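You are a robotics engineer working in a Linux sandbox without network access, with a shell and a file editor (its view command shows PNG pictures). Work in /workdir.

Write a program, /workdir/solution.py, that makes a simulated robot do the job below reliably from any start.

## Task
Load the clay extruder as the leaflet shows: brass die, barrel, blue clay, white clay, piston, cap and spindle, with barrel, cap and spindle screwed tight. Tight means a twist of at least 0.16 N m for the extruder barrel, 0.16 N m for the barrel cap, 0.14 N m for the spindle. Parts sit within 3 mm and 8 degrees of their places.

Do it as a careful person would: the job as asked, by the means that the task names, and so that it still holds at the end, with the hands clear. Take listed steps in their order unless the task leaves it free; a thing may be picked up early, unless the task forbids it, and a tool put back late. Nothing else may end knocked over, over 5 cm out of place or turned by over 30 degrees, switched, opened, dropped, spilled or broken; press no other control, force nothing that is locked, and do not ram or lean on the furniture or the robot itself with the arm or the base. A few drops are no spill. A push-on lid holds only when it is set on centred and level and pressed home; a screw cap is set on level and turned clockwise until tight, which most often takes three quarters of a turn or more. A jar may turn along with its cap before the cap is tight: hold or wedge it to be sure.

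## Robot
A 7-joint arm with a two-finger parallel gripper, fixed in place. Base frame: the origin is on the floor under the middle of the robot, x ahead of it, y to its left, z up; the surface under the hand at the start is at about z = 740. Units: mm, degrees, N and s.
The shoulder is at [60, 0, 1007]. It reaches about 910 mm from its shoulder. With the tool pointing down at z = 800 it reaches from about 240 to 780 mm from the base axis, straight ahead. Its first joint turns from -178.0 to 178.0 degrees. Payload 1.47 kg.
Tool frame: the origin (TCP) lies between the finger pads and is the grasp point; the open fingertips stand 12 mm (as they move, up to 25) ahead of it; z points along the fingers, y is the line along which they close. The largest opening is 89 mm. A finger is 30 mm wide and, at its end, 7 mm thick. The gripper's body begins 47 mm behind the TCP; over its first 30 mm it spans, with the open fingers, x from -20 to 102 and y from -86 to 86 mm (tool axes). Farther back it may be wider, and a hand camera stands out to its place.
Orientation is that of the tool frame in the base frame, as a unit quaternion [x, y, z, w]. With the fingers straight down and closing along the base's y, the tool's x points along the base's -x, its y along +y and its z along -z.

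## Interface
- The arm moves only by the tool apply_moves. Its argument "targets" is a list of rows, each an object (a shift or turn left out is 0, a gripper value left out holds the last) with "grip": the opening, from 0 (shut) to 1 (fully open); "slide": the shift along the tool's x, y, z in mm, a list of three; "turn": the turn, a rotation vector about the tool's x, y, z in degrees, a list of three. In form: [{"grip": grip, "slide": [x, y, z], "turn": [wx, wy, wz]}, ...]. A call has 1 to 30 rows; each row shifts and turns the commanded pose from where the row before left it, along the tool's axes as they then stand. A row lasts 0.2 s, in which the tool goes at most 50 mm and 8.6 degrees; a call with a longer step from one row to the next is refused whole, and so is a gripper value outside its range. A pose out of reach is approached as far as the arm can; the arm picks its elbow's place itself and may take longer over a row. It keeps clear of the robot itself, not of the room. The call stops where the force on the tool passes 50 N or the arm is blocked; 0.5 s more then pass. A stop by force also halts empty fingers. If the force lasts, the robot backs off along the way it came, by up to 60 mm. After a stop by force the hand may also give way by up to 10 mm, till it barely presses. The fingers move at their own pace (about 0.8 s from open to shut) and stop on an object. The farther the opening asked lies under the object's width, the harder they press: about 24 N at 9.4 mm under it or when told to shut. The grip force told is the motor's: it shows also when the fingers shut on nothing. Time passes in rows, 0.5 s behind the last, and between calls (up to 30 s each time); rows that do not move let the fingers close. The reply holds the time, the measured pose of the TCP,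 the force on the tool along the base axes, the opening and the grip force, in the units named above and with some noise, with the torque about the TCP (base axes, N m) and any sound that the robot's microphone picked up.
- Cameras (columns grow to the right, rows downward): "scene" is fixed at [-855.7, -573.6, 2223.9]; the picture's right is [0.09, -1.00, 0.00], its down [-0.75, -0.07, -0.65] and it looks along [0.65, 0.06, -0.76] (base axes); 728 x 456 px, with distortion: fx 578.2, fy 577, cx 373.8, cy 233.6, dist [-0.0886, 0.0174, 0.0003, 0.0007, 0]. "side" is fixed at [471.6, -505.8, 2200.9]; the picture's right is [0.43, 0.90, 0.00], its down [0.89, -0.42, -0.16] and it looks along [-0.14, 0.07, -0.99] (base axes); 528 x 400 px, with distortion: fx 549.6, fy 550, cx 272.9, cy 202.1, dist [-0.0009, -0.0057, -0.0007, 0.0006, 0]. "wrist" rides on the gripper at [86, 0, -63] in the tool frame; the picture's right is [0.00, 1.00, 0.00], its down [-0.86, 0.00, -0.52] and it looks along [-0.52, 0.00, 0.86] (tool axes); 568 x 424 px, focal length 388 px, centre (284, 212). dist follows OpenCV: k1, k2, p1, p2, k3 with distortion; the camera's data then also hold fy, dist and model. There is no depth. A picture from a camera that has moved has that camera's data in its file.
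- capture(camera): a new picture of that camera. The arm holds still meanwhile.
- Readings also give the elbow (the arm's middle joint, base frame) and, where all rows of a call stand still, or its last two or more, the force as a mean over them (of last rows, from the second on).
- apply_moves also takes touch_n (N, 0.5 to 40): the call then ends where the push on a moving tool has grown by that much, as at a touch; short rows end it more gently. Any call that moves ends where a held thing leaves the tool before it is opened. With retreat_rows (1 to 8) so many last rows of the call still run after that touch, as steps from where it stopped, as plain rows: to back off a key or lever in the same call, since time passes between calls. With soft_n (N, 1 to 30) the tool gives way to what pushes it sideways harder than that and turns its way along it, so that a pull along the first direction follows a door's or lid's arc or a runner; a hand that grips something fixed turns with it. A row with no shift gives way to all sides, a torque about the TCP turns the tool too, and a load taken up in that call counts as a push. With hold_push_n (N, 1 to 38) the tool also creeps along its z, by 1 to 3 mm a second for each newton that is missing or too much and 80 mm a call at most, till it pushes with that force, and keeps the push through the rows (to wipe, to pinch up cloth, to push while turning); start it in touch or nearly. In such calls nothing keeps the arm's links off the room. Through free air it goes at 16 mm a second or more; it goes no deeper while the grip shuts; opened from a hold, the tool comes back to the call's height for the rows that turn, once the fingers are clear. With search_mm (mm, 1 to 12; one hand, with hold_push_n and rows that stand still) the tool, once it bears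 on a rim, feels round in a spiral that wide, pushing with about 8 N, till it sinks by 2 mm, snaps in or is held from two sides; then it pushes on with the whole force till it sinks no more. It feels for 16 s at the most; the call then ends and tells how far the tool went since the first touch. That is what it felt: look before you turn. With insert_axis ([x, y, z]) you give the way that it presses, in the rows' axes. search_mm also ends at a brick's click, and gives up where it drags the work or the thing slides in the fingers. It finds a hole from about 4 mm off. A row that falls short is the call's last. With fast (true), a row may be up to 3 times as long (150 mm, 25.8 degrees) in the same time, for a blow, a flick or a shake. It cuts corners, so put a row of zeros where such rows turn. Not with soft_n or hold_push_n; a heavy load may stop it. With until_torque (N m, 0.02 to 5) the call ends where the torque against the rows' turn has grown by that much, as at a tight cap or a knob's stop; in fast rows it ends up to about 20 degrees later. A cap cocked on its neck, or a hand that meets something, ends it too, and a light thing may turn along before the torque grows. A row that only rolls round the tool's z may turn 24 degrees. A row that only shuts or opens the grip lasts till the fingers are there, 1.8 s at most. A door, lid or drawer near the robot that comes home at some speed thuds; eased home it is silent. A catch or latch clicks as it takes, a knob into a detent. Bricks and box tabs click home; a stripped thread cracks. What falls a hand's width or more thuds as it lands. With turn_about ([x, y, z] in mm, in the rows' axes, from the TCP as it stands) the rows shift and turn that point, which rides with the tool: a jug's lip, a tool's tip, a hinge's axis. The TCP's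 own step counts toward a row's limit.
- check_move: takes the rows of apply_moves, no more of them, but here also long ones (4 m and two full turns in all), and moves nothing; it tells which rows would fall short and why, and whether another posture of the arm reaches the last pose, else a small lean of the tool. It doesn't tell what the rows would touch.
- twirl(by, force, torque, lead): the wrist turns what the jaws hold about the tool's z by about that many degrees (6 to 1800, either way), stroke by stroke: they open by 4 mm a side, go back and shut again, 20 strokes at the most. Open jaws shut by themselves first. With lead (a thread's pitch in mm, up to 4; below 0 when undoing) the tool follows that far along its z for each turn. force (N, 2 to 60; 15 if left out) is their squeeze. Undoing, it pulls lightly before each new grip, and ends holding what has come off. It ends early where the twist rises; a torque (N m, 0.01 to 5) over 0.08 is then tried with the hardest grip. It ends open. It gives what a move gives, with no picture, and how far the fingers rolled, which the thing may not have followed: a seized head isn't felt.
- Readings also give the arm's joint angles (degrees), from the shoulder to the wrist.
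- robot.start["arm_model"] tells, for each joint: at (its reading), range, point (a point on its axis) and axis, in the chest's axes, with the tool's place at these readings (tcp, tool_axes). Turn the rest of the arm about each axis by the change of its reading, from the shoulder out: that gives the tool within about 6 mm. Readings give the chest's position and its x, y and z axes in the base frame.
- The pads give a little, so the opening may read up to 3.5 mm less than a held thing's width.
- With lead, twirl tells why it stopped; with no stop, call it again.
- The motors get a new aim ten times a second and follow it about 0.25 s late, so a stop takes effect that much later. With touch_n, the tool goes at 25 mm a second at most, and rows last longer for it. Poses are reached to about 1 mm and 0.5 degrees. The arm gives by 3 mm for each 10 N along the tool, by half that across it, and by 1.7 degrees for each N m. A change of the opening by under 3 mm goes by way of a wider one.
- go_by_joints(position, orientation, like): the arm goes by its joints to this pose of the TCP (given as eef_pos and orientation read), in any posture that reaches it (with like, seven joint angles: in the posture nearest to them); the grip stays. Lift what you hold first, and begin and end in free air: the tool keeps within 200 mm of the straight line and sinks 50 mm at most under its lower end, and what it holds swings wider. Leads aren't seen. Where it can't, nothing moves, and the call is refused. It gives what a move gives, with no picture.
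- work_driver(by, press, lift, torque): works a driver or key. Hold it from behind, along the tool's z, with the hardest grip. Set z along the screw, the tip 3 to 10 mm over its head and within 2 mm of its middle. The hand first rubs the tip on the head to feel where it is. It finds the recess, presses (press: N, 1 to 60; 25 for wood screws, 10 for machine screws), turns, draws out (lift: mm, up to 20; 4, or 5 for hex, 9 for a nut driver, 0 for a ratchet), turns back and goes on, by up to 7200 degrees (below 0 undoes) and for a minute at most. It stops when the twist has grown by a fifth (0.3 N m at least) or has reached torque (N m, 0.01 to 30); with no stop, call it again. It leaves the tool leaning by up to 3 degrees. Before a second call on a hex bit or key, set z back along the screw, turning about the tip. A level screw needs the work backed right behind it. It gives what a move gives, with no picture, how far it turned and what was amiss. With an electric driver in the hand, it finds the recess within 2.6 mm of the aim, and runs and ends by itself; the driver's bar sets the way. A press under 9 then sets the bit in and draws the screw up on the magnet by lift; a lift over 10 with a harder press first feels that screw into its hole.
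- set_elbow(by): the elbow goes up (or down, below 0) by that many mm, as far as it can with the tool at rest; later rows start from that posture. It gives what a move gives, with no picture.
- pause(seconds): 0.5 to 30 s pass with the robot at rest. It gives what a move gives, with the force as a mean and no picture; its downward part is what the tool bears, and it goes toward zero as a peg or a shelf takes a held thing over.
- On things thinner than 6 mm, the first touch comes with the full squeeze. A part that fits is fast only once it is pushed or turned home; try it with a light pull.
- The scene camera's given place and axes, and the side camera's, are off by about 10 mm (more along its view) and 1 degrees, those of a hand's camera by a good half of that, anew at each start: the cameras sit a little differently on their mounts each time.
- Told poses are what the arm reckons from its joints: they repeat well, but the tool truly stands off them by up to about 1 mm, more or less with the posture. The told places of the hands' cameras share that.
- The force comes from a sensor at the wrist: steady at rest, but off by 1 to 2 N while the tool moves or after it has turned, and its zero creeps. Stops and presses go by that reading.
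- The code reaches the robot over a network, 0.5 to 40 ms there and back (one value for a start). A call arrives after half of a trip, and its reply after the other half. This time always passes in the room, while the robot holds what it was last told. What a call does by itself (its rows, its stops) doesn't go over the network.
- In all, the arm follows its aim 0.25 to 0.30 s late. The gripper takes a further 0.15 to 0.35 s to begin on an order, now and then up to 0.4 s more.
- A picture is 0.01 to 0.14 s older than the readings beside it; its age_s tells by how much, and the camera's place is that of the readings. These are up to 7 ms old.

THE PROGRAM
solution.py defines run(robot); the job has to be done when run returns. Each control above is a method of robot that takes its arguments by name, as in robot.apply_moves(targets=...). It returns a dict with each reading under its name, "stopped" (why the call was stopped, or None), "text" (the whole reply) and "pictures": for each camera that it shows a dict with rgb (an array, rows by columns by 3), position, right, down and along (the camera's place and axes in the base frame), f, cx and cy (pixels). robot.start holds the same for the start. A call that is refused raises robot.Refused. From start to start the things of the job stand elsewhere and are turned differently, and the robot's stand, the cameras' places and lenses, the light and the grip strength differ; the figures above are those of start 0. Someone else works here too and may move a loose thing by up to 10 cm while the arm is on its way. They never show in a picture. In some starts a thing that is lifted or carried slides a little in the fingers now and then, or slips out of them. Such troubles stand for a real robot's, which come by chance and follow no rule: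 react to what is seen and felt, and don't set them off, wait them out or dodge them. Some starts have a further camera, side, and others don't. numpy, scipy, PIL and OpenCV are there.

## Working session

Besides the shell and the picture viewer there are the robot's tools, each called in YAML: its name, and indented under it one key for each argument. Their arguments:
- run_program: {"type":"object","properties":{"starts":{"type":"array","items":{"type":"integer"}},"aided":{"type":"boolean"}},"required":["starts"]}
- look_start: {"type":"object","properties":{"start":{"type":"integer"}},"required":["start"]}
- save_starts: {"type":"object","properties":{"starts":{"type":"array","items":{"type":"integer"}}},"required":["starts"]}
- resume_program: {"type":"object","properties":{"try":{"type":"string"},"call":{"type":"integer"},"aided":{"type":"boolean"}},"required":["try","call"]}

Start 0 reads:
clock: 0.0
eef_pos: [293.2, -398.5, 1019.7]
orientation: [0.0, 1.0, 0.0, 0.0]
ft_force: [0.0, 0.0, 0.0]
moment: [0.0, 0.0, 0.0]
finger_gap: 88.8
grip_force: 0.3
joint angles: [-59.9, -3.1, 0.2, 111.7, 0.0, 71.4, 120.3]
elbow: [77.9, -30.8, 1302.0]
chest position: [-0.2, 0.1, 1006.9]
chest axes: [[1.0, 0.0, 0.0], [0.0, 1.0, 0.0], [0.0, 0.0, 1.0]]
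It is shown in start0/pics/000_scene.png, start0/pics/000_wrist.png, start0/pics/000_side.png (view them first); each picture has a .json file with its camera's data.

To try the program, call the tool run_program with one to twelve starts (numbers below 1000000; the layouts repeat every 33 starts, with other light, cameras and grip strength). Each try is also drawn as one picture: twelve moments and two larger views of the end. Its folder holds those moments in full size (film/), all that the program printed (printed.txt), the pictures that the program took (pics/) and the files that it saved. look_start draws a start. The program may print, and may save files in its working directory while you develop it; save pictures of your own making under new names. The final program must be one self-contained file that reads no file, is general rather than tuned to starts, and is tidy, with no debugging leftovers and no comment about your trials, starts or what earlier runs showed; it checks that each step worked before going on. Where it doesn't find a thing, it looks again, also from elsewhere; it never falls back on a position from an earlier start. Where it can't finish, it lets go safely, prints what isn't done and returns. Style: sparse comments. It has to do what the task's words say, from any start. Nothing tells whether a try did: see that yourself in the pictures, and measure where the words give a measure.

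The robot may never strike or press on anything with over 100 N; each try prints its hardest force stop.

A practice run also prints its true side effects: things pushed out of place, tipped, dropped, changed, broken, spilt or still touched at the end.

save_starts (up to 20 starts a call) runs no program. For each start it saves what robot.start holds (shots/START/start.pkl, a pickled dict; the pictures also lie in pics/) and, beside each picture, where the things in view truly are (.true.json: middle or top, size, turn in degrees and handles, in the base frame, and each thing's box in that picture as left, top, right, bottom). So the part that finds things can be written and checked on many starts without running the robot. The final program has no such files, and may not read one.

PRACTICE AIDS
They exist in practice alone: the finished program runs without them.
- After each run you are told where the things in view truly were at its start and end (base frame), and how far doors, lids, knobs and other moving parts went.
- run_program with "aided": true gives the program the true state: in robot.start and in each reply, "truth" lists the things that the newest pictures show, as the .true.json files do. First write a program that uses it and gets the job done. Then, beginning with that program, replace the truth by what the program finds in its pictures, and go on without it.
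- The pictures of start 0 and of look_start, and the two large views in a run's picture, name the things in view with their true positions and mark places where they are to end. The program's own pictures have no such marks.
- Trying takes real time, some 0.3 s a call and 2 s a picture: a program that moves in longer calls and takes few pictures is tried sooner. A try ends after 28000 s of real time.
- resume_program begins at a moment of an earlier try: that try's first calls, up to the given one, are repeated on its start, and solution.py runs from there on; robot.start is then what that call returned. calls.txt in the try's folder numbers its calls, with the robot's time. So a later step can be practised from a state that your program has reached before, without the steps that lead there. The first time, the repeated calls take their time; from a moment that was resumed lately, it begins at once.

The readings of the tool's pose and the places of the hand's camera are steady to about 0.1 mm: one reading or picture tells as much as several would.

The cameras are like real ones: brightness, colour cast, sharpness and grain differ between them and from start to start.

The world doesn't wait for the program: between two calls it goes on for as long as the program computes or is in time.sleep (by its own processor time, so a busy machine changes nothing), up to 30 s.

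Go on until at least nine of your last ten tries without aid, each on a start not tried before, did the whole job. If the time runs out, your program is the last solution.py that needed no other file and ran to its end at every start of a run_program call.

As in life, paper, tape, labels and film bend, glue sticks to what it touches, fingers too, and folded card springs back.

```bash
cd /workdir; ls -laR . | head -50; cat start0/pics/*.json; nproc; free -g; python3 -c "import cv2, numpy, scipy; print(cv2.__version__, numpy.__version__, scipy.__version__)"; python3 --version
```

```text
.:
total 16
drwxr-xr-x  4 agent agent 4096 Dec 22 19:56 .
drwxr-xr-x 22 root  root  4096 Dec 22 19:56 ..
drwxr-xr-x  2 agent agent 4096 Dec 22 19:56 pics
drwxr-xr-x  3 agent agent 4096 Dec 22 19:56 start0

./pics:
total 8
drwxr-xr-x 2 agent agent 4096 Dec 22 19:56 .
drwxr-xr-x 4 agent agent 4096 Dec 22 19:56 ..

./start0:
total 12
drwxr-xr-x 3 agent agent 4096 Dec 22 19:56 .
drwxr-xr-x 4 agent agent 4096 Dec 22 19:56 ..
drwxr-xr-x 2 agent agent 4096 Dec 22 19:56 pics

./start0/pics:
total 1032
drwxr-xr-x 2 agent agent   4096 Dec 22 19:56 .
drwxr-xr-x 3 agent agent   4096 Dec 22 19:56 ..
-rw-r--r-- 1 agent agent    272 Jan  1  1970 000_scene.json
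-rw-r--r-- 1 agent agent 434616 Jan  1  1970 000_scene.png
-rw-r--r-- 1 agent agent    275 Jan  1  1970 000_side.json
-rw-r--r-- 1 agent agent 316870 Jan  1  1970 000_side.png
-rw-r--r-- 1 agent agent    195 Jan  1  1970 000_wrist.json
-rw-r--r-- 1 agent agent 275573 Jan  1  1970 000_wrist.png
{"position": [-855.7, -573.6, 2223.9], "right": [0.0888, -0.996, 0.0], "down": [-0.754, -0.0672, -0.6534], "along": [0.6508, 0.058, -0.757], "f": 578.2, "cx": 373.8, "cy": 233.6, "fy": 577.0, "dist": [-0.0886, 0.0174, 0.0003, 0.0007, 0], "model": "radial", "age_s": 0.108}{"position": [471.6, -505.8, 2200.9], "right": [0.4281, 0.9037, 0.0], "down": [0.8926, -0.4229, -0.1566], "along": [-0.1415, 0.067, -0.9877], "f": 549.6, "cx": 272.9, "cy": 202.1, "fy": 550.0, "dist": [-0.0009, -0.0057, -0.0007, 0.0006, 0], "model": "radial", "age_s": 0.096}{"position": [206.0, -399.3, 1082.7], "right": [-0.0006, 1.0, -0.0001], "down": [0.8564, 0.0006, 0.5164], "along": [0.5164, 0.0002, -0.8564], "f": 387.9, "cx": 284.0, "cy": 212.0, "age_s": 0.119}2
               total        used        free      shared  buff/cache   available
Mem:               3           0           3           0           0           3
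Swap:              0           0           0
4.12.0 2.3.5 1.16.1
Python 3.13.15
```

View /workdir/start0/pics/000_scene.png

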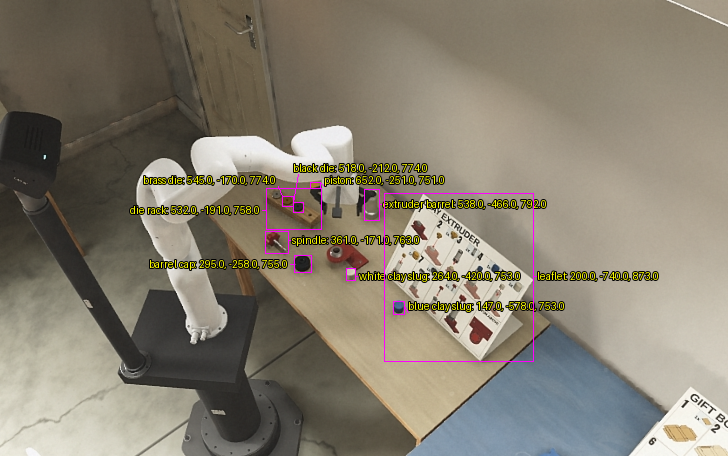

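View /workdir/start0/pics/000_wrist.png

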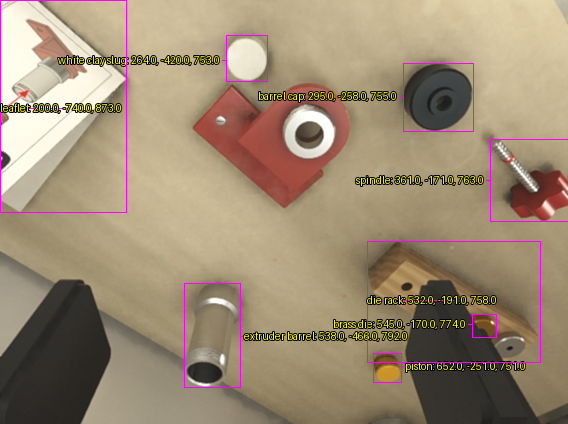

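View /workdir/start0/pics/000_side.png

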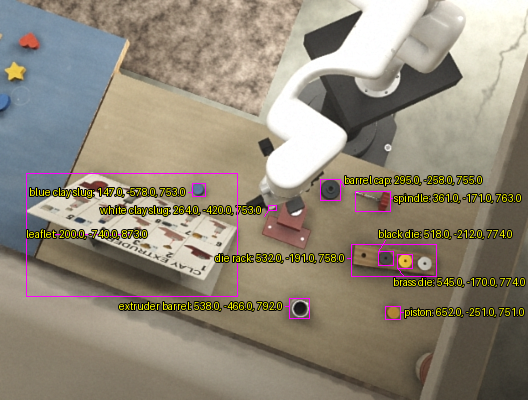

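save_starts:
  starts: [0,1,2,3,4,5,6,7,8,9,10,11,12,13,14,15,16,17,18,19]

```text
shots/0: start.pkl, pics/000_scene.true.json, pics/000_wrist.true.json, pics/000_side.true.json
shots/1: start.pkl, pics/000_scene.true.json, pics/000_wrist.true.json, pics/000_side.true.json
shots/2: start.pkl, pics/000_scene.true.json, pics/000_wrist.true.json, pics/000_side.true.json
shots/3: start.pkl, pics/000_scene.true.json, pics/000_wrist.true.json, pics/000_side.true.json
shots/4: start.pkl, pics/000_scene.true.json, pics/000_wrist.true.json, pics/000_side.true.json
shots/5: start.pkl, pics/000_scene.true.json, pics/000_wrist.true.json, pics/000_side.true.json
shots/6: start.pkl, pics/000_scene.true.json, pics/000_wrist.true.json, pics/000_side.true.json
shots/7: start.pkl, pics/000_scene.true.json, pics/000_wrist.true.json, pics/000_side.true.json
shots/8: start.pkl, pics/000_scene.true.json, pics/000_wrist.true.json, pics/000_side.true.json
shots/9: start.pkl, pics/000_scene.true.json, pics/000_wrist.true.json, pics/000_side.true.json
shots/10: start.pkl, pics/000_scene.true.json, pics/000_wrist.true.json, pics/000_side.true.json
shots/11: start.pkl, pics/000_scene.true.json, pics/000_wrist.true.json, pics/000_side.true.json
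shots/12: start.pkl, pics/000_scene.true.json, pics/000_wrist.true.json, pics/000_side.true.json
shots/13: start.pkl, pics/000_scene.true.json, pics/000_wrist.true.json, pics/000_side.true.json
shots/14: start.pkl, pics/000_scene.true.json, pics/000_wrist.true.json, pics/000_side.true.json
shots/15: start.pkl, pics/000_scene.true.json, pics/000_wrist.true.json, pics/000_side.true.json
shots/16: start.pkl, pics/000_scene.true.json, pics/000_wrist.true.json, pics/000_side.true.json
shots/17: start.pkl, pics/000_scene.true.json, pics/000_wrist.true.json, pics/000_side.true.json
shots/18: start.pkl, pics/000_scene.true.json, pics/000_wrist.true.json, pics/000_side.true.json
shots/19: start.pkl, pics/000_scene.true.json, pics/000_wrist.true.json, pics/000_side.true.json
```

save_starts:
  starts: [20,21,22,23,24,25,26,27,28,29,30,31,32,33,34,35,36,37,38,39]

```text
shots/20: start.pkl, pics/000_scene.true.json, pics/000_wrist.true.json, pics/000_side.true.json
shots/21: start.pkl, pics/000_scene.true.json, pics/000_wrist.true.json, pics/000_side.true.json
shots/22: start.pkl, pics/000_scene.true.json, pics/000_wrist.true.json, pics/000_side.true.json
shots/23: start.pkl, pics/000_scene.true.json, pics/000_wrist.true.json, pics/000_side.true.json
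shots/24: start.pkl, pics/000_scene.true.json, pics/000_wrist.true.json, pics/000_side.true.json
shots/25: start.pkl, pics/000_scene.true.json, pics/000_wrist.true.json, pics/000_side.true.json
shots/26: start.pkl, pics/000_scene.true.json, pics/000_wrist.true.json, pics/000_side.true.json
shots/27: start.pkl, pics/000_scene.true.json, pics/000_wrist.true.json, pics/000_side.true.json
shots/28: start.pkl, pics/000_scene.true.json, pics/000_wrist.true.json, pics/000_side.true.json
shots/29: start.pkl, pics/000_scene.true.json, pics/000_wrist.true.json, pics/000_side.true.json
shots/30: start.pkl, pics/000_scene.true.json, pics/000_wrist.true.json, pics/000_side.true.json
shots/31: start.pkl, pics/000_scene.true.json, pics/000_wrist.true.json, pics/000_side.true.json
shots/32: start.pkl, pics/000_scene.true.json, pics/000_wrist.true.json, pics/000_side.true.json
shots/33: start.pkl, pics/000_scene.true.json, pics/000_wrist.true.json, pics/000_side.true.json
shots/34: start.pkl, pics/000_scene.true.json, pics/000_wrist.true.json, pics/000_side.true.json
shots/35: start.pkl, pics/000_scene.true.json, pics/000_wrist.true.json, pics/000_side.true.json
shots/36: start.pkl, pics/000_scene.true.json, pics/000_wrist.true.json, pics/000_side.true.json
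shots/37: start.pkl, pics/000_scene.true.json, pics/000_wrist.true.json, pics/000_side.true.json
shots/38: start.pkl, pics/000_scene.true.json, pics/000_wrist.true.json, pics/000_side.true.json
shots/39: start.pkl, pics/000_scene.true.json, pics/000_wrist.true.json, pics/000_side.true.json
```

```bash
cd /workdir; ls shots/0 shots/0/pics; cat shots/0/pics/000_scene.true.json; echo; cat shots/0/pics/000_wrist.true.json; echo; python3 -c "
import pickle
s=pickle.load(open('shots/0/start.pkl','rb'))
for k,v in s.items():
    if k=='pictures':
        for c,p in v.items(): print(c,{a:(b if a!='rgb' else b.shape) for a,b in p.items()})
    else: print(k,repr(v))
"
```

```text
shots/0:
pics
start.pkl

shots/0/pics:
000_scene.json
000_scene.png
000_scene.true.json
000_side.json
000_side.png
000_side.true.json
000_wrist.json
000_wrist.png
000_wrist.true.json
{"time_s": 0.0, "things": [{"name": "brass die", "centre": [545.0, -170.0, 774.0], "size": [36.0, 36.0, 24.0], "yaw": -123.0, "tilt": 0, "foot_top_z": [762.0, 786.0], "box": [282, 196, 293, 206]}, {"name": "blue clay slug", "centre": [147.0, -578.0, 753.0], "size": [32.0, 32.0, 27.0], "yaw": 19.0, "tilt": 0, "foot_top_z": [740.0, 767.0], "box": [393, 301, 404, 314]}, {"name": "white clay slug", "centre": [264.0, -420.0, 753.0], "size": [32.0, 32.0, 27.0], "yaw": 57.0, "tilt": 0, "foot_top_z": [740.0, 767.0], "box": [346, 268, 355, 280]}, {"name": "piston", "centre": [652.0, -251.0, 751.0], "size": [32.0, 32.0, 22.0], "yaw": -67.0, "tilt": 0, "foot_top_z": [740.0, 762.0], "box": [310, 182, 320, 188]}, {"name": "extruder barrel", "centre": [538.0, -466.0, 792.0], "size": [50.0, 50.0, 105.0], "yaw": -28.0, "tilt": 0, "foot_top_z": [740.0, 845.0], "box": [364, 189, 379, 220]}, {"name": "barrel cap", "centre": [295.0, -258.0, 755.0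], "size": [52.0, 52.0, 30.0], "yaw": -50.0, "tilt": 0, "foot_top_z": [740.0, 770.0], "box": [294, 255, 311, 272]}, {"name": "spindle", "centre": [361.0, -171.0, 763.0], "size": [51.0, 46.0, 88.0], "yaw": 138.0, "tilt": 90, "foot_top_z": [739.0, 786.0], "box": [265, 231, 288, 253]}, {"name": "black die", "centre": [518.0, -212.0, 774.0], "size": [36.0, 36.0, 24.0], "yaw": -123.0, "tilt": 0, "foot_top_z": [762.0, 786.0], "box": [293, 202, 303, 212]}, {"name": "leaflet", "centre": [200.0, -740.0, 873.0], "size": [420.0, 193.0, 265.0], "yaw": -136.0, "tilt": 0, "foot_top_z": [740.0, 1005.0], "box": [384, 193, 533, 361]}, {"name": "die rack", "centre": [532.0, -191.0, 758.0], "size": [210.0, 52.0, 36.0], "yaw": -123.0, "tilt": 0, "foot_top_z": [740.0, 776.0], "box": [266, 188, 321, 229]}]}
{"time_s": 0.0, "things": [{"name": "brass die", "centre": [545.0, -170.0, 774.0], "size": [36.0, 36.0, 24.0], "yaw": -123.0, "tilt": 0, "foot_top_z": [762.0, 786.0], "box": [472, 314, 496, 337]}, {"name": "blue clay slug", "centre": [147.0, -578.0, 753.0], "size": [32.0, 32.0, 27.0], "yaw": 19.0, "tilt": 0, "foot_top_z": [740.0, 767.0]}, {"name": "white clay slug", "centre": [264.0, -420.0, 753.0], "size": [32.0, 32.0, 27.0], "yaw": 57.0, "tilt": 0, "foot_top_z": [740.0, 767.0], "box": [226, 35, 267, 81]}, {"name": "piston", "centre": [652.0, -251.0, 751.0], "size": [32.0, 32.0, 22.0], "yaw": -67.0, "tilt": 0, "foot_top_z": [740.0, 762.0], "box": [373, 353, 401, 382]}, {"name": "extruder barrel", "centre": [538.0, -466.0, 792.0], "size": [50.0, 50.0, 105.0], "yaw": -28.0, "tilt": 0, "foot_top_z": [740.0, 845.0], "box": [184, 283, 240, 387]}, {"name": "barrel cap", "centre": [295.0, -258.0, 755.0], "size": [52.0, 52.0, 30.0], "yaw": -50.0, "tilt": 0, "foot_top_z": [740.0, 770.0], "box": [403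, 63, 473, 131]}, {"name": "spindle", "centre": [361.0, -171.0, 763.0], "size": [51.0, 46.0, 88.0], "yaw": 138.0, "tilt": 90, "foot_top_z": [739.0, 786.0], "box": [490, 139, 568, 221]}, {"name": "black die", "centre": [518.0, -212.0, 774.0], "size": [36.0, 36.0, 24.0], "yaw": -123.0, "tilt": 0, "foot_top_z": [762.0, 786.0]}, {"name": "leaflet", "centre": [200.0, -740.0, 873.0], "size": [420.0, 193.0, 265.0], "yaw": -136.0, "tilt": 0, "foot_top_z": [740.0, 1005.0], "box": [0, 0, 126, 212]}, {"name": "die rack", "centre": [532.0, -191.0, 758.0], "size": [210.0, 52.0, 36.0], "yaw": -123.0, "tilt": 0, "foot_top_z": [740.0, 776.0], "box": [367, 241, 540, 362]}]}
stopped None
text 'clock: 0.0\neef_pos: [293.2, -398.5, 1019.7]\norientation: [0.0, 1.0, 0.0, 0.0]\nft_force: [0.0, 0.0, 0.0]\nmoment: [0.0, 0.0, 0.0]\nfinger_gap: 88.8\ngrip_force: 0.3\njoint angles: [-59.9, -3.1, 0.2, 111.7, 0.0, 71.4, 120.3]\nelbow: [77.9, -30.8, 1302.0]\nchest position: [-0.2, 0.1, 1006.9]\nchest axes: [[1.0, 0.0, 0.0], [0.0, 1.0, 0.0], [0.0, 0.0, 1.0]]'
clock 0.0
eef_pos [293.2, -398.5, 1019.7]
orientation [0.0, 1.0, 0.0, 0.0]
ft_force [0.0, 0.0, 0.0]
moment [0.0, 0.0, 0.0]
finger_gap 88.8
grip_force 0.3
joint angles [-59.9, -3.1, 0.2, 111.7, 0.0, 71.4, 120.3]
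elbow [77.9, -30.8, 1302.0]
chest position [-0.2, 0.1, 1006.9]
chest axes [[1.0, 0.0, 0.0], [0.0, 1.0, 0.0], [0.0, 0.0, 1.0]]
scene {'position': array([-855.7, -573.6, 2223.9]), 'right': array([ 0.0888, -0.996 ,  0.    ]), 'down': array([-0.754 , -0.0672, -0.6534]), 'along': array([ 0.6508,  0.058 , -0.757 ]), 'f': 578.2, 'cx': 373.8, 'cy': 233.6, 'fy': 577.0, 'dist': array([-0.0886,  0.0174,  0.0003,  0.0007,  0.    ]), 'model': 'radial', 'age_s': 0.108, 'rgb': (456, 728, 3)}
wrist {'position': array([ 206. , -399.3, 1082.7]), 'right': array([-6.e-04,  1.e+00, -1.e-04]), 'down': array([8.564e-01, 6.000e-04, 5.164e-01]), 'along': array([ 5.164e-01,  2.000e-04, -8.564e-01]), 'f': 387.9, 'cx': 284.0, 'cy': 212.0, 'age_s': 0.119, 'rgb': (424, 568, 3)}
side {'position': array([ 471.6, -505.8, 2200.9]), 'right': array([0.4281, 0.9037, 0.    ]), 'down': array([ 0.8926, -0.4229, -0.1566]), 'along': array([-0.1415,  0.067 , -0.9877]), 'f': 549.6, 'cx': 272.9, 'cy': 202.1, 'fy': 550.0, 'dist': array([-0.0009, -0.0057, -0.0007,  0.0006,  0.    ]), 'model': 'radial', 'age_s': 0.096, 'rgb': (400, 528, 3)}
arm_model {'at': [-59.91, -3.13, 0.19, 111.73, 0.01, 71.41, 120.3], 'range': [[-175.0, 175.0], [-116.0, 118.0], [-175.0, 175.0], [-3.0, 181.0], [-175.0, 175.0], [-95.0, 178.0], [-175.0, 175.0]], 'point': [[60.0, 0.0, 0.0], [60.0, 0.0, 0.0], [52.0, 13.8, 292.6], [78.4, -31.4, 295.4], [254.6, -333.1, 259.6], [254.6, -333.1, 259.6], [292.9, -398.7, 162.6]], 'axis': [[0.0, 0.0, 1.0], [0.8653, 0.5013, 0.0], [-0.0274, 0.0472, 0.9985], [0.8636, 0.5042, -0.0002], [0.4779, -0.8185, -0.3189], [0.8636, 0.5042, -0.0001], [-0.0001, 0.0001, -1.0]], 'slides': [False, False, False, False, False, False, False], 'tcp': [292.9, -398.7, 12.8], 'tool_axes': [[-1.0, 0.0004, 0.0001], [0.0004, 1.0, 0.0001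], [-0.0001, 0.0001, -1.0]]}
```

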